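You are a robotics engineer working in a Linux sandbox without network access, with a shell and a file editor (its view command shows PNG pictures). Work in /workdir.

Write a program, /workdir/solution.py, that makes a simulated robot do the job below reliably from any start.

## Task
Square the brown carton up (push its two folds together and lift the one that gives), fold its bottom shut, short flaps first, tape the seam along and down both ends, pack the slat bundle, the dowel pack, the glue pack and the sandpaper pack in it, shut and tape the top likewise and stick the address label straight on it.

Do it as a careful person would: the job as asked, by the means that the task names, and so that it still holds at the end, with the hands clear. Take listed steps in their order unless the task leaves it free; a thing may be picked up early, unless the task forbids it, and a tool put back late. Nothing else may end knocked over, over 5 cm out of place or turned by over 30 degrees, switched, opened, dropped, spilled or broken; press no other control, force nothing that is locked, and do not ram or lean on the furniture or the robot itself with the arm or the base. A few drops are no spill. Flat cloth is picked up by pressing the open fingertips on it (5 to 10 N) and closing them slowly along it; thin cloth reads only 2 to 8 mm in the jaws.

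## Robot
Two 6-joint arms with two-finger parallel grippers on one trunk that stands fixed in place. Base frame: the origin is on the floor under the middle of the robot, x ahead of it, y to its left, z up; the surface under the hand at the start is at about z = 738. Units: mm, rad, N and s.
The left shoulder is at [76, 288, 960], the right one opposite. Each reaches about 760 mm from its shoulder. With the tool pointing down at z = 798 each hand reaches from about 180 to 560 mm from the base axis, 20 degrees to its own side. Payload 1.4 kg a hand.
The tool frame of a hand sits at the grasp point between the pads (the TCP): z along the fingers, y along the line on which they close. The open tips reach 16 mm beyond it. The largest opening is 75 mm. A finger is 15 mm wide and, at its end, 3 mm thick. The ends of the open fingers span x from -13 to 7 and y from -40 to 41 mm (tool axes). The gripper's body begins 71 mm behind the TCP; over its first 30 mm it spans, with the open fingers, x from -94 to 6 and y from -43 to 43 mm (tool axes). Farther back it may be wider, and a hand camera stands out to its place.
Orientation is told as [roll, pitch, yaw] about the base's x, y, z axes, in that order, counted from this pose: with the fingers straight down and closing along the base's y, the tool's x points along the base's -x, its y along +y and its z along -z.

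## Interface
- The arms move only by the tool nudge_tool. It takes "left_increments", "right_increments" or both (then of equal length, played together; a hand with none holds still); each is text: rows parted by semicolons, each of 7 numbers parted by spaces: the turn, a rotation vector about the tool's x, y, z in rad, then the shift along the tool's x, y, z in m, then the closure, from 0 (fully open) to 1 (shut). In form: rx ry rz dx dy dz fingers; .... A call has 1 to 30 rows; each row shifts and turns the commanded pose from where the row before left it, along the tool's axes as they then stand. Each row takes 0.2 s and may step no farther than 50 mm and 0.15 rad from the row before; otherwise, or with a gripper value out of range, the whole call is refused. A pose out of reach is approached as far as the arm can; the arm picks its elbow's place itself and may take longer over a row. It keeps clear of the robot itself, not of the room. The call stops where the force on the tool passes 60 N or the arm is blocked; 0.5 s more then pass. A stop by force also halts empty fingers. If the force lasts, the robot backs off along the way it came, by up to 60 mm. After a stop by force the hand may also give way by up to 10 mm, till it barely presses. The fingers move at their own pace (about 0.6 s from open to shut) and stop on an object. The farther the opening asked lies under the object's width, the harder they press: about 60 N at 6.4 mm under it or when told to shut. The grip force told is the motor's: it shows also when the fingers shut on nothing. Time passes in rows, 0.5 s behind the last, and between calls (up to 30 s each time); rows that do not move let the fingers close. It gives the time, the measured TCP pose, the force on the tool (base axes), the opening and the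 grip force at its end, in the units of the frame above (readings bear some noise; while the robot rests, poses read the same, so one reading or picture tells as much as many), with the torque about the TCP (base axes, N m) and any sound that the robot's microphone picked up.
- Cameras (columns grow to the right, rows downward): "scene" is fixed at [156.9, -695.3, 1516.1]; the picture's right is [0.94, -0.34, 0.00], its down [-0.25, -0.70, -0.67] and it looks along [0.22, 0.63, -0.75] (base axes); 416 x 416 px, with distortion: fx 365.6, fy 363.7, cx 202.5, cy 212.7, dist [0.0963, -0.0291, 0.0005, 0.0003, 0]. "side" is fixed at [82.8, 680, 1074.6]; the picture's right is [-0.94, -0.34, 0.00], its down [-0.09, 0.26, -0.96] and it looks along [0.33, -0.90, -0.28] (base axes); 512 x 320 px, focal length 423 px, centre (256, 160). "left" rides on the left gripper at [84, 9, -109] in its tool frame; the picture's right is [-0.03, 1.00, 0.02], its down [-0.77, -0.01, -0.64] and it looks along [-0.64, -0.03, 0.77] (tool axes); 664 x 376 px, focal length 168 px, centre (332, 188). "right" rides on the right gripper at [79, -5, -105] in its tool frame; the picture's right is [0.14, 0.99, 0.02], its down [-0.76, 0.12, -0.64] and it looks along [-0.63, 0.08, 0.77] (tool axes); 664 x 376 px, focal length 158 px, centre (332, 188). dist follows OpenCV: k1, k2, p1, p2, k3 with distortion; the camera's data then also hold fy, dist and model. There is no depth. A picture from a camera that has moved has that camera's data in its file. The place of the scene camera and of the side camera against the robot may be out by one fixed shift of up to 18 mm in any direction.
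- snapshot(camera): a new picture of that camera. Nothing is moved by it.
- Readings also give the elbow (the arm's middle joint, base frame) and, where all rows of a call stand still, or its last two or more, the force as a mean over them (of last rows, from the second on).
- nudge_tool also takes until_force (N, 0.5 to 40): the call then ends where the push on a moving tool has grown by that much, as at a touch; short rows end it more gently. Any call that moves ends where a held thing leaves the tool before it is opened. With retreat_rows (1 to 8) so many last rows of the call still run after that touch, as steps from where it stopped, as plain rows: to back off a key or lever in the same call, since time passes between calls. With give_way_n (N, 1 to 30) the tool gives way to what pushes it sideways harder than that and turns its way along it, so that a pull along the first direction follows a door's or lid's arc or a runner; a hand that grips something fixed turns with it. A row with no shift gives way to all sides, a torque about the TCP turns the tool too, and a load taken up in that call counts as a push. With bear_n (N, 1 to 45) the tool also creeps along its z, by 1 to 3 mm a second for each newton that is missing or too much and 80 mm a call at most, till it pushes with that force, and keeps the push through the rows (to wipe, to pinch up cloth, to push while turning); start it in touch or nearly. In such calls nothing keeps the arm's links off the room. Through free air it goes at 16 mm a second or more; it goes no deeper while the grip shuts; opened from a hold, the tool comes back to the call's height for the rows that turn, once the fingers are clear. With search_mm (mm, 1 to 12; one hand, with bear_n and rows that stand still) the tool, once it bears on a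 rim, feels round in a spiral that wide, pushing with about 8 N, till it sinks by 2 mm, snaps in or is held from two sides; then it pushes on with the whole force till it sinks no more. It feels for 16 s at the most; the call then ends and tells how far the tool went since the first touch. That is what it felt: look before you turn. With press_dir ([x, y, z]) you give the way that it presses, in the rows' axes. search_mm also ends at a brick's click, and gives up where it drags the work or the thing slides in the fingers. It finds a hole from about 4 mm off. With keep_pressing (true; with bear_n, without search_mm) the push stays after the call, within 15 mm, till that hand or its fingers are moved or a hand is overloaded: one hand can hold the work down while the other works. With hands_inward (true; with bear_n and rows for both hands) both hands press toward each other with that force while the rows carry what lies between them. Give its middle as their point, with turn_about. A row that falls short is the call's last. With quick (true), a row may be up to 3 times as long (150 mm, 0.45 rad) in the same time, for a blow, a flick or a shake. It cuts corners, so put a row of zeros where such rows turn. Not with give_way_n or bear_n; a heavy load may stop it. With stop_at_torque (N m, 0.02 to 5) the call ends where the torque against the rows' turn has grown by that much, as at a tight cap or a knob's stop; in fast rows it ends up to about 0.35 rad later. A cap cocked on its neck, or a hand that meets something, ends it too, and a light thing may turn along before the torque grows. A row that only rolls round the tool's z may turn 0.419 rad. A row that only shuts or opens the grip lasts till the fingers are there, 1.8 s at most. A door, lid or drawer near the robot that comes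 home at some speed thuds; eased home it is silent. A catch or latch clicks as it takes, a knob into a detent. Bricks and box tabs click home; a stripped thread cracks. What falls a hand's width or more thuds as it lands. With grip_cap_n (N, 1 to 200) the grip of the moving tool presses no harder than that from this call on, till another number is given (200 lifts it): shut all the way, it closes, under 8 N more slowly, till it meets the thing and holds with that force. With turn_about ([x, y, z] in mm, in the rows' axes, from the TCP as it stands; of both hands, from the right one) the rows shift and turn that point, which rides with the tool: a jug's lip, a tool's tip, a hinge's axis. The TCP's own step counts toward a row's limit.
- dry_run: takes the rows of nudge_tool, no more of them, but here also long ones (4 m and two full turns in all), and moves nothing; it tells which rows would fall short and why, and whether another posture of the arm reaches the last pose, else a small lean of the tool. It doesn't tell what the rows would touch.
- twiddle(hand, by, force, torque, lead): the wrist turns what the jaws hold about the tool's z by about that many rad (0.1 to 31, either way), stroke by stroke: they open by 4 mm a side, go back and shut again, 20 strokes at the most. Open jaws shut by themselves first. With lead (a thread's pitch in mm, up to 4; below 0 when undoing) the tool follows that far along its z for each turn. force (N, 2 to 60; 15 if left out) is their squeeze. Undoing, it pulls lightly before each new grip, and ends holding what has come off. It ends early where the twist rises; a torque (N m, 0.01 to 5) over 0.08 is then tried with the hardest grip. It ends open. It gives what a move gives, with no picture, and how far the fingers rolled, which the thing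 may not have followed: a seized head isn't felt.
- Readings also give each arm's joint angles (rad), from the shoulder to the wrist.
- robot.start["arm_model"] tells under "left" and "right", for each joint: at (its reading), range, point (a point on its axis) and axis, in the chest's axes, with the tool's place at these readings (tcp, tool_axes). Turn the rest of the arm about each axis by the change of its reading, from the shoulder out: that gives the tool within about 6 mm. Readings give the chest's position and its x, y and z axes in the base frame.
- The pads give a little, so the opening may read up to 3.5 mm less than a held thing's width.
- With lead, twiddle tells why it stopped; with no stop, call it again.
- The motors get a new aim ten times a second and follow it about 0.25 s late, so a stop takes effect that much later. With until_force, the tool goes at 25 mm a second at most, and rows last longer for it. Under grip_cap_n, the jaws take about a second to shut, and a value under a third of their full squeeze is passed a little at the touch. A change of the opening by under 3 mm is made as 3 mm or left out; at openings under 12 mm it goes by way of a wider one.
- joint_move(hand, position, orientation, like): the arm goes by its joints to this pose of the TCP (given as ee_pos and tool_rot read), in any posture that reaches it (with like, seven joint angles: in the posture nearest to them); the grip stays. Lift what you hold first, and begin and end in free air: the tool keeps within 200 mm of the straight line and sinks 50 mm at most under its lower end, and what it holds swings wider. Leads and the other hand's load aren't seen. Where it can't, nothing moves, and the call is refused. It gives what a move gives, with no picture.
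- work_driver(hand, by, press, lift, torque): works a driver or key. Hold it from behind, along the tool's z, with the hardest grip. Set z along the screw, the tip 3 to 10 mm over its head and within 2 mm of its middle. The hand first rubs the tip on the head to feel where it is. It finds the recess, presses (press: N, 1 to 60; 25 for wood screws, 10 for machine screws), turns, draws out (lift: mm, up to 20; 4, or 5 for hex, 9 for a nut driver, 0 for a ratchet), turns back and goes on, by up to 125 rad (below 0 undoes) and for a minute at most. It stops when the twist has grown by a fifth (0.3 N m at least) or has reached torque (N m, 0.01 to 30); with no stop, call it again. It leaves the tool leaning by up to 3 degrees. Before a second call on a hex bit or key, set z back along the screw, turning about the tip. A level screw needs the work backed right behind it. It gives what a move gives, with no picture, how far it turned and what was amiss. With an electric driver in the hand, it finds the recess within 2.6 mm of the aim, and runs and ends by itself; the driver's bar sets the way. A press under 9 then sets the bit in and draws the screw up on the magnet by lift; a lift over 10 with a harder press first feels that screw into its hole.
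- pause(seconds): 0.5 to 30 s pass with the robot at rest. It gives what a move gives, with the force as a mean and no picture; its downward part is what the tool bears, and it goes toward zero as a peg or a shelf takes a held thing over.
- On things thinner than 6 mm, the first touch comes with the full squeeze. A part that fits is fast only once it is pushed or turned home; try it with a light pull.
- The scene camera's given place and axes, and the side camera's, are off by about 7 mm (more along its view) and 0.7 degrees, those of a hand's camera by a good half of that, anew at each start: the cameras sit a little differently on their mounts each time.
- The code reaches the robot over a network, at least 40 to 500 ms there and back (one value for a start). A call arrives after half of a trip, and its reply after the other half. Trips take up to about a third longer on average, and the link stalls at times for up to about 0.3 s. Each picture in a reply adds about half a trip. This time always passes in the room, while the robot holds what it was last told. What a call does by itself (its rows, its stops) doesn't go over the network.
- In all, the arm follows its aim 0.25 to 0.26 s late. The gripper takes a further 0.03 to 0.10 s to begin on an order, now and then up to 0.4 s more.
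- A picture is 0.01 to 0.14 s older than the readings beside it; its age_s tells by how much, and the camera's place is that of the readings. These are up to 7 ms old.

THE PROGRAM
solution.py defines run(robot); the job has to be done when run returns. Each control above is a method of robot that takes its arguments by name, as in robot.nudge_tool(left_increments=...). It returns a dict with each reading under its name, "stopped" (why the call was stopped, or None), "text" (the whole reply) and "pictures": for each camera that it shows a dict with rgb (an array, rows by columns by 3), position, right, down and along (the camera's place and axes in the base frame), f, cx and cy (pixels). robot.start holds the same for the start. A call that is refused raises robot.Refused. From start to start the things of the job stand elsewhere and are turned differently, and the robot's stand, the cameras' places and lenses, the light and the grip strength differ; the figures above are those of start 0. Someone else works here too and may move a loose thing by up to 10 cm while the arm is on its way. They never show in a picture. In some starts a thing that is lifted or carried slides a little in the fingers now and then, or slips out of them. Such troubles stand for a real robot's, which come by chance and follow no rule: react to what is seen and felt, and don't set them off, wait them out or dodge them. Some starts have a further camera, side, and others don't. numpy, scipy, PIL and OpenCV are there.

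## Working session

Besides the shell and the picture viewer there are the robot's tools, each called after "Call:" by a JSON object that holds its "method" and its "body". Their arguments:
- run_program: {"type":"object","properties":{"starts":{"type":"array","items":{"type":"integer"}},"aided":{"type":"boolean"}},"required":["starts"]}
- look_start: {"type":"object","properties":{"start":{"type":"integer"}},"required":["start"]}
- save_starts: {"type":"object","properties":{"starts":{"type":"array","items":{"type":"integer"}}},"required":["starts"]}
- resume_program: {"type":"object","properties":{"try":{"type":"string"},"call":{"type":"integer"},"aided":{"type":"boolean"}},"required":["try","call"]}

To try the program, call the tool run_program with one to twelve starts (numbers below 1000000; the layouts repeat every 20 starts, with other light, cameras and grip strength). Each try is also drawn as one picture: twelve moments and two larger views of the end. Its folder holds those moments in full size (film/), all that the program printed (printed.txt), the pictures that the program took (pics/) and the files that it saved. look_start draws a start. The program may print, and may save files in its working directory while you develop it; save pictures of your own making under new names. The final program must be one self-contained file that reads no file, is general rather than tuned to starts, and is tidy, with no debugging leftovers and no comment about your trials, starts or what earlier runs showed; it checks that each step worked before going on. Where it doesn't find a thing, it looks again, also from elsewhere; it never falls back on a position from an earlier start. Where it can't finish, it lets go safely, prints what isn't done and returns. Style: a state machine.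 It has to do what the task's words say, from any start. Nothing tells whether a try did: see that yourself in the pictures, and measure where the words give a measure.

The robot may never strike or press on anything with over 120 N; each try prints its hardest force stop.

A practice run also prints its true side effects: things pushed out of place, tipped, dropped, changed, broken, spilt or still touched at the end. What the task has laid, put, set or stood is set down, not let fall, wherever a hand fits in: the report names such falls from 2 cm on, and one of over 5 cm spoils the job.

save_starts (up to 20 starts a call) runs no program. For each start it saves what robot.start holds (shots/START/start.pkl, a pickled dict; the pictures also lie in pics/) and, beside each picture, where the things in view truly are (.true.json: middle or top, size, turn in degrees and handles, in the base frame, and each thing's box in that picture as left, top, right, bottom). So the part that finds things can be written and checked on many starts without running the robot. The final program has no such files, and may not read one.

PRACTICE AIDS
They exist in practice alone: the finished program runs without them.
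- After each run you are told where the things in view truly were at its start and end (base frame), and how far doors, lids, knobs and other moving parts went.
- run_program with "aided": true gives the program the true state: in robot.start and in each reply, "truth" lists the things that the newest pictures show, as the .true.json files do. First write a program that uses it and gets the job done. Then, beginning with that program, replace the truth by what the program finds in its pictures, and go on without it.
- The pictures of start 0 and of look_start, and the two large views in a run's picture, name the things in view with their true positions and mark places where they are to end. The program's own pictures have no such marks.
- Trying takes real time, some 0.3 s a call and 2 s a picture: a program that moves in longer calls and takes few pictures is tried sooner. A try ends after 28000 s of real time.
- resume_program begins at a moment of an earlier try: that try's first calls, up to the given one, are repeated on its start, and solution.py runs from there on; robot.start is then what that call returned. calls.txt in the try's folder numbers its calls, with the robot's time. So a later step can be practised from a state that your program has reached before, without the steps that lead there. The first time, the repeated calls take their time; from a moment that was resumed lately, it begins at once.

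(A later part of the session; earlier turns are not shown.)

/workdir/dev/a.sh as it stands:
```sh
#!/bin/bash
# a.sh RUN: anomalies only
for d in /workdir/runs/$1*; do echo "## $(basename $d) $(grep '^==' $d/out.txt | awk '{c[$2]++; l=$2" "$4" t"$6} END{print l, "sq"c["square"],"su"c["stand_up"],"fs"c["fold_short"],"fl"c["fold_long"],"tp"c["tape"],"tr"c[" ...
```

```bash
cd /workdir/dev; ./a.sh 070 7
```

```text
## 070_start47 fold_long 955 t1955 sq2 su9 fs6 fl17 tp13 tr3 to STOP fold_long
157 inspect C(344 63 y-85 p0 s0|1 -1 2 -1) q0.08 !! FAILED !! true C(430 1 y-138 p0 s18|-1 -4 1 0) 
161 inspect C(344 63 y-85 p0 s0|1 -1 2 -1) q0.31 !! FAILED !! true C(433 -4 y-138 p0 s18|-1 -5 1 0) 
471 inspect C(381 -9 y-62 p0 s-1|90 88 91 66) q0.55 !! true C(380 -8 y-62 p0 s0|90 90 90 90) 
515 inspect C(383 -9 y-62 p0 s-1|90 88 92 66) q0.53 !! true C(382 -8 y-62 p0 s0|90 90 90 90) 
559 inspect C(383 -9 y-62 p0 s-1|89 87 92 66) q0.53 !! true C(382 -8 y-62 p0 s0|90 90 90 90) 
603 inspect C(383 -10 y-62 p0 s-1|90 88 92 67) q0.52 !! true C(383 -8 y-62 p0 s0|90 90 90 90) 
647 inspect C(384 -9 y-62 p0 s-1|89 92 92 66) q0.51 !! true C(383 -8 y-62 p0 s0|90 90 90 90) 
## 070_start49 recover 225 t449 sq2 su3 fs1 fl4 tp tr to STOP recover
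172 inspect C(377 -6 y-66 p0 s9|0 -6 -3 39) q0.81 !! true C(375 -4 y-65 p0 s9|0 -5 0 1) 
176 glance C(377 -6 y-65 p0 s9|1 -5 -2 38) q0.79 !! true C(375 -4 y-65 p0 s9|0 -5 0 1) 
T 178 fold_long the flap isn't between the fingers 23 fold_one>crease>pinch
T 194 fold_long the flap isn't between the fingers 26 fold_one>crease>pinch
T 209 fold_long the flap isn't between the fingers 26 fold_one>crease>pinch
T 224 fold_long the flap isn't between the fingers 26 fold_one>crease>pinch
## 070_start50 withdraw 1062 t2318 sq2 su19 fs13 fl10 tp7 tr6 to3 DONE
613 inspect C(370 -21 y-70 p0 s-1|0 -6 89 -2) q0.61 !! true C(371 -21 y-69 p0 s0|1 -6 1 -1) 
618 glance C(370 -20 y-69 p0 s-1|-1 -6 94 -2) q0.55 !! true C(371 -21 y-69 p0 s0|1 -6 1 -1) 
755 inspect C(360 -32 y-71 p0 s0|85 49 85 47) q0.50 !! FAILED
776 glance C(360 -31 y-71 p0 s0|86 51 86 47) q0.35 !! FAILED
T 776 tape the carton has moved 18 glance
803 glance C(361 -29 y-71 p0 s0|86 52 86 48) q0.34 !! FAILED
T 803 tape the carton has moved 18 glance
## 070_start52 withdraw 961 t2084 sq2 su17 fs11 fl11 tp4 tr6 to3 DONE
T 94 clear_space the glue pack has moved 26 shift_pack>pick>check_on
188 inspect C(379 17 y-63 p0 s7|0 -7 0 -13) q0.68 !! true C(378 18 y-63 p0 s7|0 -5 0 -1) 
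517 glance C(376 -9 y-69 p0 s2|89 74 90 78) q0.39 !! true C(376 -9 y-69 p0 s2|98 90 90 90) 
850 inspect C(380 -10 y115 p0 s0|88 91 82 79) q0.48 !! FAILED
935 inspect C(373 -7 y-67 p0 s-1|89 92 91 87) q0.47 !! FAILED
## 070_start54 recover 608 t1238 sq2 su10 fs7 fl5 tp tr to STOP recover
T 400 ready_gun the tape gun has moved 54 shift_gun>pick>check_on
T 416 ready_gun the tape gun has moved 55 shift_gun>pick>check_on
T 432 ready_gun the tape gun has moved 55 shift_gun>pick>check_on
T 448 ready_gun the tape gun has moved 55 shift_gun>pick>check_on
T 464 ready_gun the tape gun has moved 55 shift_gun>pick>check_on
T 480 ready_gun the tape gun has moved 55 shift_gun>pick>check_on
T 496 ready_gun the tape gun has moved 55 shift_gun>pick>check_on
## 070_start61 pack 683 t1372 sq2 su10 fs6 fl5 tp2 tr3 to3 STOP pack
114 inspect C(396 76 y-92 p90 s39|0 -1 -1 0) q0.46 !! FAILED
393 inspect C(379 -12 y121 p0 s2|87 78 90 79) q0.46 !! true C(379 -10 y121 p0 s2|91 90 96 90) 
448 glance C(381 -15 y-59 p0 s3|88 89 89 69) q0.59 !! true C(380 -14 y-60 p0 s2|96 90 91 90) 
455 inspect C(380 -10 y-88 p0 s3|88 89 89 69) q0.35 !! FAILED !! true C(381 -10 y-94 p0 s2|96 90 91 90) 
491 inspect C(377 -11 y-67 p0 s-3|96 -5 -1 1) q0.72 !! true C(378 -8 y-66 p0 s-2|1 -4 0 1) 
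## 070_start63 withdraw 944 t2182 sq2 su16 fs12 fl10 tp4 tr6 to2 DONE
T 64 clear_space the move ended early: stopped in row 4 (left hand): the held thing left the tool; the commanded pose is now the measured one 62 shift
T 109 clear_space the move ended early: stopped in row 4 (left hand): the held thing left the tool; the commanded pose is now the measured one 43 shif
465 inspect C(380 -10 y-156 p0 s2|89 90 91 89) q0.48 !! FAILED !! true C(382 -11 y-162 p0 s1|94 90 96 90) 
840 inspect C(383 1 y111 p0 s-1|88 78 98 89) q0.80 !! true C(382 1 y111 p0 s0|90 90 90 90) 
922 inspect C(380 1 y-70 p0 s-1|90 90 91 88) q0.45 !! FAILED
## 070_start64 recover 156 t301 sq4 su fs fl tp tr to STOP recover
T 79 clear_space the glue pack has moved 28 shift_pack>shove>check>check_on
T 116 square the fingers have come down on something 47 open_folds>feel_table
T 129 square the fingers have come down on something 47 open_folds>feel_table
T 142 square the fingers have come down on something 47 open_folds>feel_table
T 155 square the fingers have come down on something 47 open_folds>feel_table
## 070_start73 withdraw 1197 t2395 sq2 su26 fs11 fl11 tp4 tr14 to4 DONE
155 inspect C(329 51 y-72 p0 s-1|0 -1 0 0) q0.15 !! FAILED !! true C(429 94 y-75 p0 s21|0 -5 0 0) TILT 5 
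160 inspect C(329 51 y-72 p0 s-1|0 -1 0 0) q0.35 !! FAILED !! true C(410 89 y-75 p0 s20|0 -5 0 0) 
T 265 stand_up the move ended early: out of reach 29 release>grip>play>play
272 inspect C(352 75 y-65 p0 s13|6 -5 -9 32) q0.54 !! true C(352 76 y-66 p0 s13|0 -5 -2 -1) 
276 glance C(354 75 y-65 p0 s11|1 -5 -3 48) q0.74 !! true C(353 74 y-66 p0 s11|0 -5 -1 -1) 
T 289 stand_up the carton has moved 29 pinch>glance
T 383 fold_short the left arm met something on its way 11 inspect>views_of>take_view>travel
## 070_start75 clear_space 235 t458 sq su fs fl tp tr to STOP clear_space
T 75 clear_space the move ended early: stopped in row 5 (left hand): the held thing left the tool; the commanded pose is now the measured one 38 shift
## 070_start77 withdraw 945 t2216 sq2 su17 fs12 fl11 tp4 tr6 to3 DONE
T 51 clear_space the sandpaper pack has moved 53 shift_pack>pick>check_on
439 inspect C(380 -10 y115 p0 s2|89 87 89 88) q0.49 !! FAILED !! true C(368 -17 y123 p0 s2|96 90 96 90) 
496 glance C(369 -15 y-57 p0 s3|89 88 91 77) q0.59 !! true C(368 -17 y-57 p0 s2|96 90 96 90) 
## 070_start78 withdraw 979 t1901 sq2 su15 fs11 fl12 tp4 tr6 to3 DONE
T 38 clear_space the move ended early: stopped in row 5 (left hand): the held thing left the tool; the commanded pose is now the measured one 69 shift
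T 110 clear_space the dowel pack has moved 41 shift_pack>pick>check_on
423 inspect C(370 -22 y28 p0 s8|86 80 81 79) q0.59 !! true C(373 -19 y28 p0 s2|97 90 92 90) 
427 glance C(372 -18 y28 p0 s2|84 88 79 77) q0.52 !! true C(373 -19 y28 p0 s2|97 90 92 90) 
487 glance C(359 -17 y-62 p0 s2|89 76 90 88) q0.38 !! true C(360 -18 y-62 p0 s2|92 90 97 90) 
536 inspect C(370 -13 y-66 p0 s-2|-2 -8 100 0) q0.65 !! true C(370 -14 y-66 p0 s-2|-1 -7 0 1) 
546 glance C(369 -14 y-66 p0 s-2|-2 -8 96 2) q0.62 !! true C(371 -14 y-66 p0 s-2|-1 -7 0 1) 
```

```bash
cd /workdir/dev; ls; wc -l kin.py body.py sight.py find.py things.py carton.py arms.py plan.py bench.py job.py hook.py; cat mk.sh final.sh a.sh o.sh m.sh fk.sh
```

```text
a.sh
arms.py
bench.py
bench_059.bak
body.py
c.sh
c1.py
c2.py
c3.py
c4.py
cal.pkl
carton.py
cb.py
cd.py
cmd.py
dbg.py
design.py
ed.py
f1.py
f2.py
fake.py
final.sh
find.py
fk.sh
found.pkl
g1.py
gauge.pkl
gun.py
hook.py
job.py
job_059.bak
kin.py
lay.pkl
lay.py
lk.py
lv.py
m.sh
m1.py
m2.py
mk.sh
mkx.sh
o.sh
old
pf.py
plan.py
r.sh
rb.py
sets.py
sheet.py
sight.py
sight_060.bak
sq.py
su.py
sv.py
t2.py
t3.py
t4.py
things.py
top.py
tp.py
tq.py
ve.py
viz.py
x1.py
x_flip1.py
x_flip2.py
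x_pad.py
xlib.py
   163 kin.py
   111 body.py
   176 sight.py
   153 find.py
    96 things.py
    86 carton.py
   131 arms.py
    72 plan.py
   399 bench.py
   821 job.py
   148 hook.py
  2356 total
#!/bin/bash
# mk.sh ["python settings"]  -> development build
cd /workdir/dev; cat kin.py body.py sight.py find.py things.py carton.py arms.py plan.py bench.py job.py hook.py > ../solution.py; [ -f extra.py ] && cat extra.py >> ../solution.py; echo "$1" >> ../solution.py; python3 -m py_compile ../solution.py
#!/bin/bash
# final.sh -> clean solution.py
cd /workdir/dev; cat kin.py body.py sight.py find.py things.py carton.py arms.py plan.py bench.py job.py | grep -v -E '^\s*(LOG|PEEK|TROUBLE|NOTE\.append)\(' > ../solution.py; python3 -m py_compile ../solution.py; grep -n -E 'LOG|PEEK|NOTE|TRUE_|TROUBLE' ../solution.py; wc -l ../solution.py
#!/bin/bash
# a.sh RUN: anomalies only
for d in /workdir/runs/$1*; do echo "## $(basename $d) $(grep '^==' $d/out.txt | awk '{c[$2]++; l=$2" "$4" t"$6} END{print l, "sq"c["square"],"su"c["stand_up"],"fs"c["fold_short"],"fl"c["fold_long"],"tp"c["tape"],"tr"c["turn_round"],"to"c["tip_over"]}') $(tail -1 $d/out.txt | cut -c1-60)"; grep -e TROUBLE -e '!!' -e BARE -e CRASH -e thud -e Error $d/out.txt | sed -e 's/^ *//' -e 's|-0\b|0|g' -e 's/TROUBLE/T/' | cut -c1-150 | head -${2:-8}; done
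#!/bin/bash
# o.sh RUN [FROMCALL]: compact log of all starts of a run
for d in /workdir/runs/$1*; do echo "## $(basename $d)"; awk -v f=${2:-0} '{ if ($1=="==") c=$4; if (c>=f) print }' $d/out.txt | sed -e 's/ cam\[[^]]*\]//g' -e 's/ t [0-9]* cpu.*//' -e 's/^ *//' -e 's/ call / /' | grep -v '^== clear_space' | grep -v -e 'plan move the.*[ek] [0-9]' -e 'see .* True .* d[0-9] ' -e ' glance C' | sed -e 's|-0\b|0|g' | cut -c1-170; done
#!/bin/bash
# m.sh RUNDIR FROM TO
awk -v a=$2 -v b=$3 '$1>=a && $1<=b' /workdir/runs/$1/moves.txt | sed -e 's/ w0//g' -e 's/-0\b/0/g'
#!/bin/bash
cd /workdir/dev; python3 fake.py $* | grep -v 'lim 0 DONE'; cat /tmp/fake/*/out.txt | grep ' plan ' | sed -E 's/.*plan //; s/ [lr] az.*//' | awk '{v=$NF; $NF=""; n[$0]++; if(!($0 in m)||v<m[$0])m[$0]=v} END{for(k in n)printf "%s%d/%d; ", k,n[k],m[k]}'
```

```bash
cd /workdir/dev; cat job.py
```

```text
# ---------------------------------------------------------------- the job
SHORT, LONG = (0, 2), (1, 3)
END = {"right": 0, "left": 2}           # the carton's side that each hand works on
BROAD = {"right": 3, "left": 1}
FLAP_GRIPS = [pinches(reach - 20, FLAP - 14) for reach in REACH_OF_WALL[::-1]] * 2
BACKING = [(0, -14, gap, 0) for gap in (22, 0, 0, 0, 0, 30)]
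TAPING_GRIP = frame((-45, -17.5, -4), turn(EY, rad(-10)) @ turn(EZ, math.pi) @ DOWN)
GUN_GRIPS = np.array([frame((x, -17.5, -3), turn(EX, rad(roll)) @ turn(EY, rad(-pitch)) @ DOWN)
                      for x, pitch in ((-85, -15), (-68, 0), (-58, 15), (-50, 30), (-50, 42)) for roll in (0, -18, 18)])
ROLLER = placed(140.5, -49.5, 0, rad(45))
# The roller's way, from the middle of the carton's top: along the seam, up, the gun's tilt, and its push along and up.
UP_THE_WALL = [(165, -65, 45, 0, 0), (140, -65, 45, 0, 0), (137, -65, 45, -5, 0), (137, -32, 45, -5, 0), (137, -4, 45, -5, 0),
               (143, 8, 45, 0, 0), (140, 36, 45, 0, 0)]
ALONG_THE_TOP = [(106, 36, 40, 0, 0), (106, 11, 40, 0, 0), (106, 13, 40, 0, -4), (68, 13, 40, 0, -4), (25, 13, 40, 0, -4),
                 (-18, 13, 40, 0, -4), (-12, 50, 40, 0, 0)]
# The pads' way as the carton is turned over: out from its end, ahead of its middle and above the table.
TIPPING = [(30, -66, 149), (0, -66, 149), (0, -52, 237), (0, -48, 205), (0, -4, 173), (0, 0, 153), (30, 0, 153)]
LABEL_GRIPS = np.array([placed(-47, -aside * math.sin(slant), 0, slant) @ about(1, rad(dip)) @ frame((0, 0, 0), aim(EX, flip * EY)) @ placed(3, 0, -9)
                        for slant in np.radians(range(-90, 91, 15)) for aside in (10, 26) for dip in (18, 25, 32) for flip in (1, -1)])
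LABEL_SPOTS = np.array([placed(0, aside, 0, yaw) for aside in (42, -42) for yaw in (0, math.pi)])
HANGING_LABEL = vec(*[(x, y, z) for x, z in ((-5, -35), (10, -80)) for y in (-28, 0, 28)])
LAYING = placed(vec(66, 62, 45, 25, 10, 0), 0, vec(130, 100, 80, 58, 36, 12))
DABS = [(25, 0), (-10, 0), (-42, -22), (-42, 22), (0, 24), (42, 22), (42, -22), (0, -24)]
MOST_SETBACKS, MOST_VISITS = 6, {"stand_up": 50, "recover": 50}


def stroke(angle, deepest, distance, force):
    """Steps that push a flap over and let it back: its angle, the fingertips' distance from its hinge and its face, and their push."""
    first, last = math.degrees(angle), 0.53 * deepest
    return [(first, 58, 22, 0), (first, 58, 0, 0), (first + 12, 60, 0, 0.6 * force), (deepest, distance, 0, force),
            (last, 54, 0, 0), (last, 54, 30, 0)]


def lower_pad(turns):
    return TIP - np.sign(turns[..., 2, 1, None]) * EY * WIDEST / 2


def top_of(carton):
    return carton.pose() @ placed(0, 0, TOP)


def gun_poses(carton, rows, grip=TAPING_GRIP):
    along, up, tilt = np.transpose(rows)[:3]
    return top_of(carton)[..., None, :, :] @ placed(along, 0, up) @ about(0, SQUARE) @ about(2, -np.radians(tilt)) @ inverse(ROLLER) @ grip


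def taping_options(carton):
    """The right hand's way with the gun, and how the open left one may hold both flaps down meanwhile."""
    rows = UP_THE_WALL[::3] + ALONG_THE_TOP[2::3]
    holds = np.array([placed(along, 0, 4, rad(heading)) @ about(1, rad(-tilt)) @ about(2, math.pi * flip) @ frame(-DOWN @ TIP, DOWN)
                      for along in (-72, -84, -96) for heading in (0, -15, 15, 30) for tilt in (0, 12, 24, 36) for flip in (0, 1)])
    balls = np.column_stack([apply(inverse(TAPING_GRIP), GUN_BALLS[:, :3]), GUN_BALLS[:, 3] - 6])
    return {"right": Options(gun_poses(carton, rows)[None], 22, balls),
            "left": Options(np.repeat((top_of(carton) @ holds)[:, None], len(rows), 1), WIDEST, liking=20 * np.abs(holds[:, 1, 1]) + holds[:, 0, 3] / 4)}


def squaring_poses(place):
    """The hands beside the folds of the flat carton, and the right one pushing it over."""
    lean = lambda tilt: place[..., :3, :3] @ aim((math.sin(rad(tilt)), 0, -math.cos(rad(tilt))), -EY)
    at = lambda x, z, tilt: frame((place @ (x, 0, z, 1))[..., :3] - lean(tilt) @ TIP, lean(tilt))
    return {"left": np.stack([at(-228, 45, 50), at(-228, 0, 50), at(-207, 0, 50)], -3),
            "right": np.stack([at(228, 45, -50), at(228, 0, -50), at(-25, 165, -50)], -3)}


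class Job(Bench):
    """The states of the job. Each one looks at how things stand, does one step if that is needed, and names the next state."""

    def __init__(self, robot):
        super().__init__(robot)
        self.views, self.places, self.gun_home = [], {}, None
        self.strips, self.label_way, self.label_laid = 0, None, False
        self.visits, self.setbacks, self.interrupted = Counter(), Counter(), None

    def end_in_work(self):
        return "top" if self.carton.other_flaps else "bottom"

    # ------------------------------------------------------------ getting ready
    def survey(self):
        arms = self.arms
        unknown = [(np.eye(4), vec(2000, 2000, 825)), (placed(1550, 0, 0), vec(1000, 2000, 1020))]
        for hand in sorted(HANDS, key=lambda h: -SIDE[h] * arms.tip(h)[1]):
            arms.travel(hand, tool_pose(hand, HOME), unknown)
            arms.grip(hand, 0)
        swing = -0.01 * len(self.views) * np.eye(6)[0]
        for q in SURVEY:
            paths = {h: arms.route(h, tool_pose(h, q + swing), unknown + [(placed(0, -1000 * SIDE[h], 0), vec(2000, 1000, 3000))], True) for h in HANDS}
            arms.move({h: path or arms.aimed[h] for h, path in paths.items()}, step=45)
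            self.views += [arms.look(h) for h in HANDS]
        self.take_stock(self.views)
        self.views = []
        return self.choose_places

    def choose_places(self):
        grid = lambda xs, ys, yaws: placed(*np.transpose(list(itertools.product(xs, ys, [self.floor], np.radians(yaws)))))
        packs = [self.things[name] for name in PACKS]
        fixed = self.around(*packs)
        borne = lambda places, x, y: np.all([self.on_table((places @ (a, b, 0, 1))[:, :3]) for a in (-x, x) for b in (-y, y)], 0)

        def clear(places, x, y):
            rim = np.array([(a, b, 20, 1) for a in np.linspace(-x, x, 9) for b in np.linspace(-y, y, 5)])
            return np.min([gap_to_box((places @ rim.T).swapaxes(1, 2), *box).min(1) for box in fixed[1:]], 0)

        places = grid(range(320, 441, 20), range(-60, 141, 20), range(-100, -79, 5))
        score = np.min([rate(h, Options(poses), [fixed] * 3) for h, poses in squaring_poses(places).items()]
                       + [clear(places, 205, 136), 100 * borne(places, 240, 45)], 0)
        score -= [apart(T, placed(380, 0, self.floor, -SQUARE)) / 30 + apart(T, self.carton.place()) / 100 for T in places]
        self.places["flat"] = places[score.argmax()]
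        places = grid(range(340, 441, 10), range(-80, 101, 10), range(-80, -54, 5))
        score = np.minimum(clear(places, 124, 89) / 3, AMPLE) + 100 * borne(places, 110, 75)
        self.places["work"] = places[np.argmax(score - [apart(T, placed(380, -10, self.floor, rad(-65))) / 8 for T in places])]
        self.places["facing"] = placed(*self.places["work"][:3, 3], rad(-88))
        return self.clear_space

    def work_zones(self):
        """Where nothing may lie while the carton is worked on."""
        zones = [(self.places["work"] @ about(2, yaw), vec(180, 125, 0)) for yaw in (0, SQUARE)]
        if self.carton.pitch and not self.carton.other_flaps:
            zones += [(self.places["flat"] @ placed(0, 15, 0), vec(345, 105, 0))] + [(blend(self.carton.place(), self.places["flat"], s), vec(210 + 15 * s, 140 + 15 * s, 0))
                                                                   for s in (0.3, 0.65, 1)]
        return zones

    def is_handy(self, pack, poses, rating=10):
        """Whether a hand can take the pack from straight above at these poses."""
        grips = pack_grips(pack)[0][:2]
        options = Options(shifted(poses[:, None, None] @ grips[:, None], vec(0, 55)[:, None] * EZ).reshape(-1, 2, 4, 4), self.jaws_for(pack))
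        return np.max([rate(h, options, [self.around(pack)] * 2).reshape(-1, 2) for h in HANDS], (0, 2)) > rating

    def shift_pack(self, pack):
        """Takes a pack to a handy place out of the way, or rakes it nearer; tells whether either could be done."""
        zones, (grips, liking) = self.work_zones(), pack_grips(pack)
        goals = placed(*np.transpose(list(itertools.product(range(200, 600, 25), range(-600, 601, 25), [pack.pose[2, 3]],
                                                            np.radians(range(0, 180, 30))))))
        goals = goals[self.is_free(pack, goals, [(T, half + 8) for T, half in zones], 20) & (goals[:, 1, 3] * pack.pose[1, 3] > -20000)]
        handy, roomy = self.is_handy(pack, goals, 22), self.is_free(pack, goals, [(T, half + 25) for T, half in zones], 32)
        cost = (np.linalg.norm(goals[:, :2, 3] - pack.pose[:2, 3], axis=1) + np.hypot(goals[:, 0, 3] - 330, np.abs(goals[:, 1, 3]) - 420) / 2
                + 400 * ~handy + 200 * ~roomy)
        order = np.argsort(cost)
        order = order[handy[order] | ~self.is_free(pack, pack.pose, zones, -30)]
        order = np.r_[order[:30], order[30::1 + len(order) // 70]]
        goals, cost = np.vstack([goals[order], goals[order] @ about(2, math.pi)]), np.tile(cost[order], 2)
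        if len(goals):
            options, scenes = self.carry_options(pack, grips, liking - cost[:, None] / 40, goals, 55), [self.scene(pack)] * 4
            hand = self.handiest(options, scenes)
            if rate(hand, options[hand], scenes).max() >= ENOUGH:
                goal, grip = divmod(self.plan({hand: options[hand]}, scenes, f"move the {pack.name}")[hand], len(grips))
                self.pick(pack, hand, grips[grip], 55)
                self.go({hand: shifted(goals[goal] @ grips[grip], 55 * EZ)})
                self.put_down(hand, goals[goal])
                self.check_on(pack, hand)
                return True
        hand = "left" if pack.pose[1, 3] > 0 else "right"
        inward = (vec(60, 300 * SIDE[hand], 0) - pack.pose[:3, 3]) * (1, 1, 0)
        steps = [turn(EZ, rad(angle)) @ unit(inward) * length for angle in range(-60, 61, 15) for length in range(40, 201, 20)]
        kept_free = zones if self.is_free(pack, pack.pose, zones, -30) else ()
        steps = [s for s in steps if self.is_free(pack, shifted(pack.pose, np.linspace(s / 2, 1.1 * s, 5)), kept_free, 12).all()]
        if np.linalg.norm(inward) < 480 or not steps:
            return False
        goal = shifted(pack.pose, min(steps, key=lambda s: abs(np.linalg.norm(inward - s) - 440)))

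        def check():
            self.check_on(pack, hand)
            return pack.pose

        axis = np.abs(inward @ pack.pose[:3, :2]).argmax()
        out = -np.sign(inward @ pack.pose[:3, axis]) * np.eye(3)[axis]
        self.shove(pack.pose, goal, {hand: (pack.half * out + (pack.half[2] - 16) * EZ, out)}, 0.45, 0.0, lambda T: self.scene(pack), check)
        pack.pose = goal
        self.examine(pack)
        return True

    def clear_space(self):
        zones = self.work_zones()
        packs = [self.things[name] for name in PACKS if self.things[name] not in self.packed]
        in_the_way = [pack for pack in packs if not self.is_free(pack, pack.pose, zones, -30)]
        flat = abs(self.carton.shear) > rad(75)
        laid_out = not flat or apart(self.carton.place(), self.places["flat"]) < 28
        for pack in in_the_way + [pack for pack in packs if laid_out and not self.is_handy(pack, pack.pose[None])]:
            if self.shift_pack(pack):
                return self.clear_space
        return self.square if laid_out else self.lay_out

    def lay_out(self):
        self.slide_carton(self.places["flat"])
        return self.clear_space

    # ------------------------------------------------------------ squaring and standing up
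    def square(self):
        if abs(self.carton.shear) < rad(25):
            return self.stand_up
        if self.carton.shear > rad(62):
            self.open_folds()
        self.push_over()
        self.inspect()
        return self.square

    def open_folds(self):
        """Pushes the two folds together, lifts the right one and raises its wall to past upright."""
        arms = self.arms
        poses = squaring_poses(self.carton.place())
        for hand in HANDS:
            arms.grip(hand, 0)
        self.go({h: poses[h][0] for h in HANDS})
        self.glance()
        place = self.carton.place()
        turns = {h: T[0, :3, :3] for h, T in squaring_poses(place).items()}
        beside = lambda h, out, up: self.touching(h, turns[h], apply(place, (-SIDE[h] * out, 0, up)))
        table = self.feel_table(lambda h, up: beside(h, 226, up))
        wanted = np.clip(table["right"], -2, 3) + (6, 8, 4.5)[int(self.setbacks["square"]) % 3]
        height = wanted + 2
        for _ in range(3):
            arms.move({"left": [beside("left", out, table["left"] - 2) for out in (220, 214, 197)],
                       "right": [beside("right", out, height + up) for out, up in ((224, 14), (214, 0), (197, 0))]}, step=5)
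            too_high = arms.tip("right")[2] - self.floor - wanted
            if -1.8 < too_high < 2.5:
                break
            height -= too_high
        left, right = (arms.tip(h) for h in HANDS)
        span = lambda: np.linalg.norm(arms.tip("right") - arms.tip("left"))
        flat_span, pivot = span(), right - 172 * place[:3, 0] - left

        def let_down(why):
            arms.move({"right": [beside("right", 205, 20), beside("right", 245, 10)]}, step=10)
            raise Trouble(why)

        def raise_to(angle, force):
            hinge = pivot + left + place[:3, 0] * ((arms.tip("left") - left) @ place[:3, 0])
            tip = hinge + 172 * place[:3, :3] @ (math.cos(rad(angle)), 0, math.sin(rad(angle)))
            arms.move({"right": self.touching("right", turns["right"], tip, force * unit(left - tip))}, step=7)
            if np.linalg.norm(arms.tip("left") - left) > 48 or arms.tip("left")[2] > left[2] + 6:
                let_down("the left fingers have slipped off the fold")
            if force >= 10 and arms.force("right") @ place[:3, 0] < 4:
                let_down("the right fingers have slipped off the fold")

        for angle, force in ((0, 5), (8, 7), (8, 12), (9, 16), (10, 20), (11, 24), (12, 28)):
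            raise_to(angle, force)
            if span() < flat_span - 6.5:
                break
        for angle, force in ((22, 10), (35, 6), (50, 4)):
            raise_to(angle, force)
        if span() > flat_span - 20:
            let_down("the fold hasn't given")
        self.carton = self.carton.moved(place @ placed(-87 + 56, 0, 0))._replace(shear=rad(40))
        for angle in (65, 80, 95, 110):
            raise_to(angle, 3)
        arms.wait(2)
        for angle in (95, 80, 65, 55):
            raise_to(angle, 0)
        self.carton = self.carton.moved(place @ placed(-87 + 55, 0, 0))._replace(shear=rad(39))
        arms.move({h: drawn_back(arms.aimed[h], 40) for h in HANDS})
        self.inspect()
        if self.carton.shear > rad(62):
< truncated lines 254-551 >
...arms.look("right")
            pixels = view.project(apply(top, np.stack([np.minimum(way, 124), aside, np.minimum(124 - way, 0)], -1)))
            redness, shown = view.colours(pixels) @ (1, 0, -1), view.shows(pixels).all(0)
            seen, taped = seen | shown, taped | shown & (np.median(redness[:5], 0) - np.median(redness[5:], 0) > 0.18)
            eyes.append(view.pose[:3, 3])
            LOG("   tape", 100 * (np.median(redness[:5], 0) - np.median(redness[5:], 0)), "unseen", (~shown).sum(), apply(inverse(top), eyes[-1]), "BARE" * int((seen & ~taped).any()))
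        bare = seen & ~taped
        self.visits["strip", self.strips] += 1
        if bare.any() and self.visits["strip", self.strips] < 4:
            return self.ready_gun
        if bare.any():
            print("Not done: a strip of tape has a gap.")
        self.strips += 1
        return {2: self.tip_over, 4: self.return_gun}.get(self.strips, self.turn_round)

    def turn_round(self):
        """Turns the shut carton, stroke by stroke, till its other end is on the right."""
        goal = self.places["work"] @ about(2, math.pi)
        if apart(self.carton.place(), goal) < 35:
            self.carton = self.last_seen = self.carton.moved(self.carton.place() @ about(2, math.pi))
            return self.ready_gun
        left = wrap(yaw_of(goal) - self.carton.yaw)
        self.slide_carton(goal @ about(2, left / math.ceil(abs(left) / rad(100) + 1e-6) - left))
        return self.turn_round

    def return_gun(self):
        gun = self.things["tape gun"]
        self.examine(gun)
        if apart(gun.pose, self.gun_home) < 35:
            return self.take_label
        self.shift_gun(shifted(self.gun_home @ about(2, np.radians((0, -6, 6))), vec((0, 0, 0), (-12, 0, 0))[:, None]).reshape(-1, 4, 4))
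        return self.return_gun

    # ------------------------------------------------------------ turning over and packing
    def tip_over(self):
        """Lifts the carton by its ends, off its middle, between the pads of the lower fingers, so that it swings onto its side."""
        arms, place, facing = self.arms, self.carton.place(), self.places["facing"]
        if self.carton.other_flaps:
            return self.stand_up
        if apart(place, facing) > 35:
            self.slide_carton(facing)
            return self.tip_over
        point = lambda h, out, ahead, up: apply(place, (-SIDE[h] * (124 + out), ahead, up))
        lying = lambda: Carton(0, 0, self.floor, 0, SQUARE, other_flaps=SQUARE).moved(place @ placed(0, -12, 0))
        inward, options = {h: SIDE[h] * place[:3, 0] for h in HANDS}, {}
        for h in HANDS:
            (askew, across, _), upright = (inward[h] @ TURNS).T, TURNS[:, 2, 1]
            fitting = (np.abs(askew) < 0.4) & (np.abs(upright) > 0.68) & (np.sign(upright) * across > 0.62) & (TURNS[:, 2, 2] < 0)
            turns = TURNS[fitting]
            options[h] = Options(tips_at([point(h, *step) for step in TIPPING], turns, lower_pad(turns)), WIDEST, touching=3,
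                                 liking=-30 * np.abs(np.abs(askew[fitting]) - 0.12))
        scenes = [self.scene()] * 2 + [self.around()] * 3 + [self.around() + lying().boxes()] * 2
        turns = {h: options[h].poses[way, 0, :3, :3] for h, way in self.plan(options, scenes, "turn the carton over").items()}
        LOG("   pads", *[100 * inward[h] @ turns[h] for h in HANDS])
        poses = lambda steps, force=0.0: {h: [self.touching(h, turns[h], point(h, *step), force * inward[h], lower_pad(turns[h])) for step in steps]
                                          for h in HANDS}
        span = lambda: -sum(apply(arms.pose(h), lower_pad(turns[h])) @ inward[h] for h in HANDS)
        for hand in HANDS:
            arms.grip(hand, WIDEST)
        self.go({h: path[0] for h, path in poses(TIPPING[:1]).items()})
        self.glance()
        place = self.carton.place()
        arms.move(poses(TIPPING[:2]), step=10)
        arms.move(poses(TIPPING[1:2], 7.5), step=8)
        length, self.carton = span(), lying()
        arms.move(poses(TIPPING[2:3], 7.5), step=4)
        PEEK(self, "scene"); LOG("   span", length, span())
        if span() < length - 10:
            raise Trouble("the carton has slipped out")
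        arms.move(poses(TIPPING[3:6], 7.5), step=5)
        arms.move(poses(TIPPING[5:]), step=8)
        self.inspect()
        return self.tip_over

    def slot_for(self, pack):
        """Two rows of two layers, the flat packs below."""
        layer, row = divmod(PACKS.index(pack.name), 2)
        below = 2 * self.things[PACKS[row]].half[2] * layer
        return self.carton.place() @ placed(0, (-32, 31)[row], 9 + below + pack.half[2])

    def pack(self):
        waiting = [self.things[name] for name in PACKS if self.things[name] not in self.packed]
        if not waiting:
            return self.fold_short
        pack = waiting[0]
        grips, liking = pack_grips(pack)
        play = min(106 - pack.half[0], 22)
        ends = np.array([placed(along, 0, abs(tilt) / 3) @ about(0, rad(tilt)) @ about(2, end)
                         for along in (0, -play, play) for tilt in range(-12, 13, 4) for end in (0, math.pi)])
        liking = liking - 25 * np.abs(ends[:, 1:2, 2])
        rise = 2 * TOP + FLAP + 20 + pack.half[0] / 4 + pack.half[2] - (self.slot_for(pack)[2, 3] - self.floor)
        options, scenes = self.carry_options(pack, grips, liking, self.slot_for(pack) @ ends, rise), [self.scene(pack)] * 4
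        hand = self.handiest(options, scenes)
        if rate(hand, options[hand], scenes).max() < ENOUGH and self.shift_pack(pack):
            return self.pack
        end, grip = divmod(self.plan({hand: options[hand]}, scenes, f"pack the {pack.name}")[hand], len(grips))
        self.pick(pack, hand, grips[grip], 70)
        over = lambda: above(hand, self.slot_for(pack) @ ends[end] @ self.held[hand][1], rise)
        self.go({hand: over()})
        self.glance()
        self.arms.move({hand: over()})
        self.put_down(hand, self.slot_for(pack) @ ends[end], rise)
        self.packed.append(pack)
        if len(waiting) == 1:
            self.inspect()
        return self.pack

    # ------------------------------------------------------------ labelling
    def label_options(self, carton):
        """Every way to pinch the label with every spot for it: before it, at it, beyond and over the spot, at that and drawn out."""
        first = np.tile(self.things["label"].pose @ LABEL[0] @ LABEL_GRIPS, (len(LABEL_SPOTS), 1, 1))
        over, last = ((top_of(carton) @ LABEL_SPOTS[:, None] @ step @ LABEL_GRIPS).reshape(-1, 4, 4) for step in LAYING[[0, -1]])
        back = lambda T: shifted(T, T[:, :3, 2] * (-36, -36, 0))
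        return Options(np.stack([back(first), first, over, last, back(last)], 1), 14, liking=np.tile(40 * LABEL_GRIPS[:, 0, 2], len(LABEL_SPOTS)))

    def see_label(self, views, near):
        """The pose of the label where it lies on the carton, or None."""
        label, height = self.things["label"], near[2, 3] - 2 * LABEL[0][2, 3]
        guesses = [near @ placed(x, y, 0, rad(yaw)) for x in (0, -22, 22) for y in (0, -16, 16) for yaw in (0, -12, 12)]
        pose, _, fit = max((label.fit(views, height, *T[:2, 3], yaw_of(T)) for T in guesses), key=lambda found: found[2])
        LOG("   label", xyy(inverse(near) @ pose), "q%.2f" % fit, TRUE_LABEL(self, near, views))
        return pose @ LABEL[0] if fit > 0.2 else None

    def label_scenes(self, carton):
        label = self.things["label"]
        return [self.around(label) + [Solid(label.pose @ FEEDER[0], FEEDER[1])] + carton.boxes()] * 5

    def take_label(self):
        """Turns the carton so that the label can be laid on it, and takes the label off its feeder by the free end."""
        arms, label = self.arms, self.things["label"]
        self.examine(label)
        turned = [self.carton] + [self.carton.moved(self.places["work"] @ about(2, rad(angle))) for angle in (0, -30, -55, -80)]
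        scores = [rate("right", self.label_options(carton), self.label_scenes(carton)).max() - 6 * (carton is not self.carton) for carton in turned]
        LOG("   label", np.array(scores))
        if np.argmax(scores):
            self.slide_carton(turned[np.argmax(scores)].place())
            return self.take_label
        way = self.plan({"right": self.label_options(self.carton)}, self.label_scenes(self.carton), "take the label")["right"]
        poses = lambda: self.label_options(self.carton).poses[way]
        arms.grip("right", 30)
        self.go({"right": poses()[0]})
        arms.move({"right": poses()[:2]}, step=10)
        arms.grip("right", 0)
        PEEK(self, "right")
        arms.move({"right": shifted(poses()[1], vec(10, 125)[:, None] * EZ)}, step=8)
        self.label_way = way
        arms.carried["right"] = np.c_[apply(inverse(LABEL_GRIPS[way % len(LABEL_GRIPS)]), HANGING_LABEL), np.full(len(HANGING_LABEL), 12)]
        return self.lay_label

    def label_spot(self):
        return top_of(self.carton) @ LABEL_SPOTS[self.label_way // len(LABEL_GRIPS)]

    def lay_label(self):
        """Drags the hanging label flat onto a long flap, and sets it straight while it is still in the fingers."""
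        arms, grip = self.arms, LABEL_GRIPS[self.label_way % len(LABEL_GRIPS)]
        self.go({"right": self.label_spot() @ LAYING[0] @ grip})
        PEEK(self, "scene")
        self.inspect()
        spot = self.label_spot()
        arms.move({"right": spot @ LAYING @ grip}, step=6)
        arms.carried["right"] = NO_BALLS
        for _ in range(3):
            laid = self.see_label(self.views_of(spot[:3, 3], ["left"], (200, 300), [arms.look("right")]), spot)
            if laid is None:
                self.back_off("right")
                return self.take_label
            if abs(yaw_of(inverse(spot) @ laid)) < rad(1.5) and apart(laid, spot) < 9:
                break
            arms.move({"right": [blend(laid, spot, s) @ inverse(laid) @ arms.aimed["right"] for s in (0.5, 1)]}, step=4, rows=2)
        return self.press_label

    def press_label(self):
        """The left fingertips pin the label while the right hand lets go of it, and then press it down all over."""
        arms, spot, now = self.arms, self.label_spot(), self.arms.aimed["right"]
        drawn_out = shifted(now, now[:3, 2] * (-36, -36, 0))
        pressing = tips_at(apply(spot, [(50, 0, 70), (25, 0, 0), (25, 0, 0), (-42, 22, 0), (-42, -22, 0)]), TURNS)
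        options = {"right": Options(np.array([[now, now, drawn_out] + [tool_pose("right", ASIDE)] * 2]), 12),
                   "left": Options(pressing, liking=-10 * TURNS[:, 2, 2])}
        turn_left = TURNS[self.plan(options, [self.scene()] * 5, "press the label")["left"]]
        dab = lambda x, y, up, force=0: self.touching("left", turn_left, apply(spot, (x, y, up)), -force * EZ)
        arms.grip("left", 0)
        arms.travel("left", dab(50, 0, 70), self.scene())
        arms.move({"left": [dab(25, 0, 30), dab(25, 0, 0), dab(25, 0, 0, 6)]}, step=10)
        arms.grip("right", 12)
        arms.move({"right": drawn_out}, step=5)
        PEEK(self, "right")
        self.take_view("right", spot[:3, 3])
        arms.move({"left": [dab(x, y, up, force) for x, y in DABS for up, force in ((15, 0), (0, 0), (0, 6), (0, 6), (0, 0), (15, 0))][3:]
                   + [dab(0, 0, 70)]}, step=10, rows=2)
        self.label_laid = True
        return self.check_label

    def check_label(self):
        views = self.views_of(top_of(self.carton)[:3, 3], HANDS)
        self.see_carton(views, 30, 8)
        found = [T for T in (self.see_label(views, top_of(self.carton) @ spot) for spot in LABEL_SPOTS[::2]) if T is not None]
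        if not any(abs(wrap(yaw_of(T) - self.carton.yaw, math.pi)) < rad(6) for T in found):
            print("Not done: the label isn't seen to lie straight on the carton.")
        return self.withdraw

    # ------------------------------------------------------------ when a step hasn't worked, and at the end
    def let_go(self):
        """Puts down what the hands hold and draws them back."""
        arms = self.arms
        for hand in HANDS:
            if hand in self.held and not self.holds(hand):
                thing, grip = self.held[hand]
                fallen = arms.pose(hand) @ inverse(grip)
                thing.pose = placed(*fallen[:2, 3], thing.pose[2, 3], yaw_of(fallen))
                self.lost.append(thing)
                self.forget_load(hand)
            if hand not in self.held and arms.opening[hand] < 25 and arms.width(hand) > 1:
                arms.move({hand: arms.pose(hand)}, step=15)
                arms.grip(hand, min(arms.width(hand) + 25, WIDEST))
        for hand in HANDS:
            self.back_off(hand)
        for hand, (thing, grip) in list(self.held.items()):
            self.go({hand: shifted(thing.pose @ grip, 60 * EZ)})
            self.put_down(hand, thing.pose)

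    def recover(self):
        """Lets go, looks how things stand now, and takes up the step that was broken off."""
        if not self.carton:
            return self.interrupted
        self.let_go()
        self.inspect()
        while self.lost:
            thing = self.lost[-1]
            if self.interrupted == self.pack and covered(thing.pose[:3, 3], [self.footprint(self.carton)]):
                self.packed.append(thing)
            else:
                self.examine(thing)
            self.lost.pop()
        return self.ready_gun if self.interrupted == self.tape else self.interrupted

    def give_up(self):
        steps = (("squaring the carton", bool(self.carton) and abs(self.carton.shear) < rad(25)),
                 ("shutting and taping its bottom", self.strips >= 2), ("packing it", len(self.packed) == len(PACKS)),
                 ("shutting and taping its top", self.strips >= 4), ("sticking the label on", self.label_laid))
        print("Not done:", ", ".join(name for name, done in steps if not done) or "the last check")
        if self.carton:
            with contextlib.suppress(Trouble):
                self.let_go()
            with contextlib.suppress(Trouble):
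                self.withdraw()

    def withdraw(self):
        self.go({hand: tool_pose(hand, HOME) for hand in HANDS})

    def advance(self, state):
        """Runs a state and gives the next one; None at the end."""
        name = state.__name__
        self.visits[name] += 1
        if self.visits[name] > MOST_VISITS.get(name, 20) or self.setbacks[name] >= MOST_SETBACKS:
            return self.give_up
        try:
            return state()
        except Trouble as trouble:
            print(f"{name.replace('_', ' ')}: {trouble}")
            TROUBLE(self, name, trouble)
            self.setbacks[name] += 0.3 if isinstance(trouble, Moved) else 1
            if state != self.recover:
                self.interrupted = state
            return self.recover


def run(robot):
    job = Job(robot)
    state = job.survey
    while state:
        state = job.advance(state)
```

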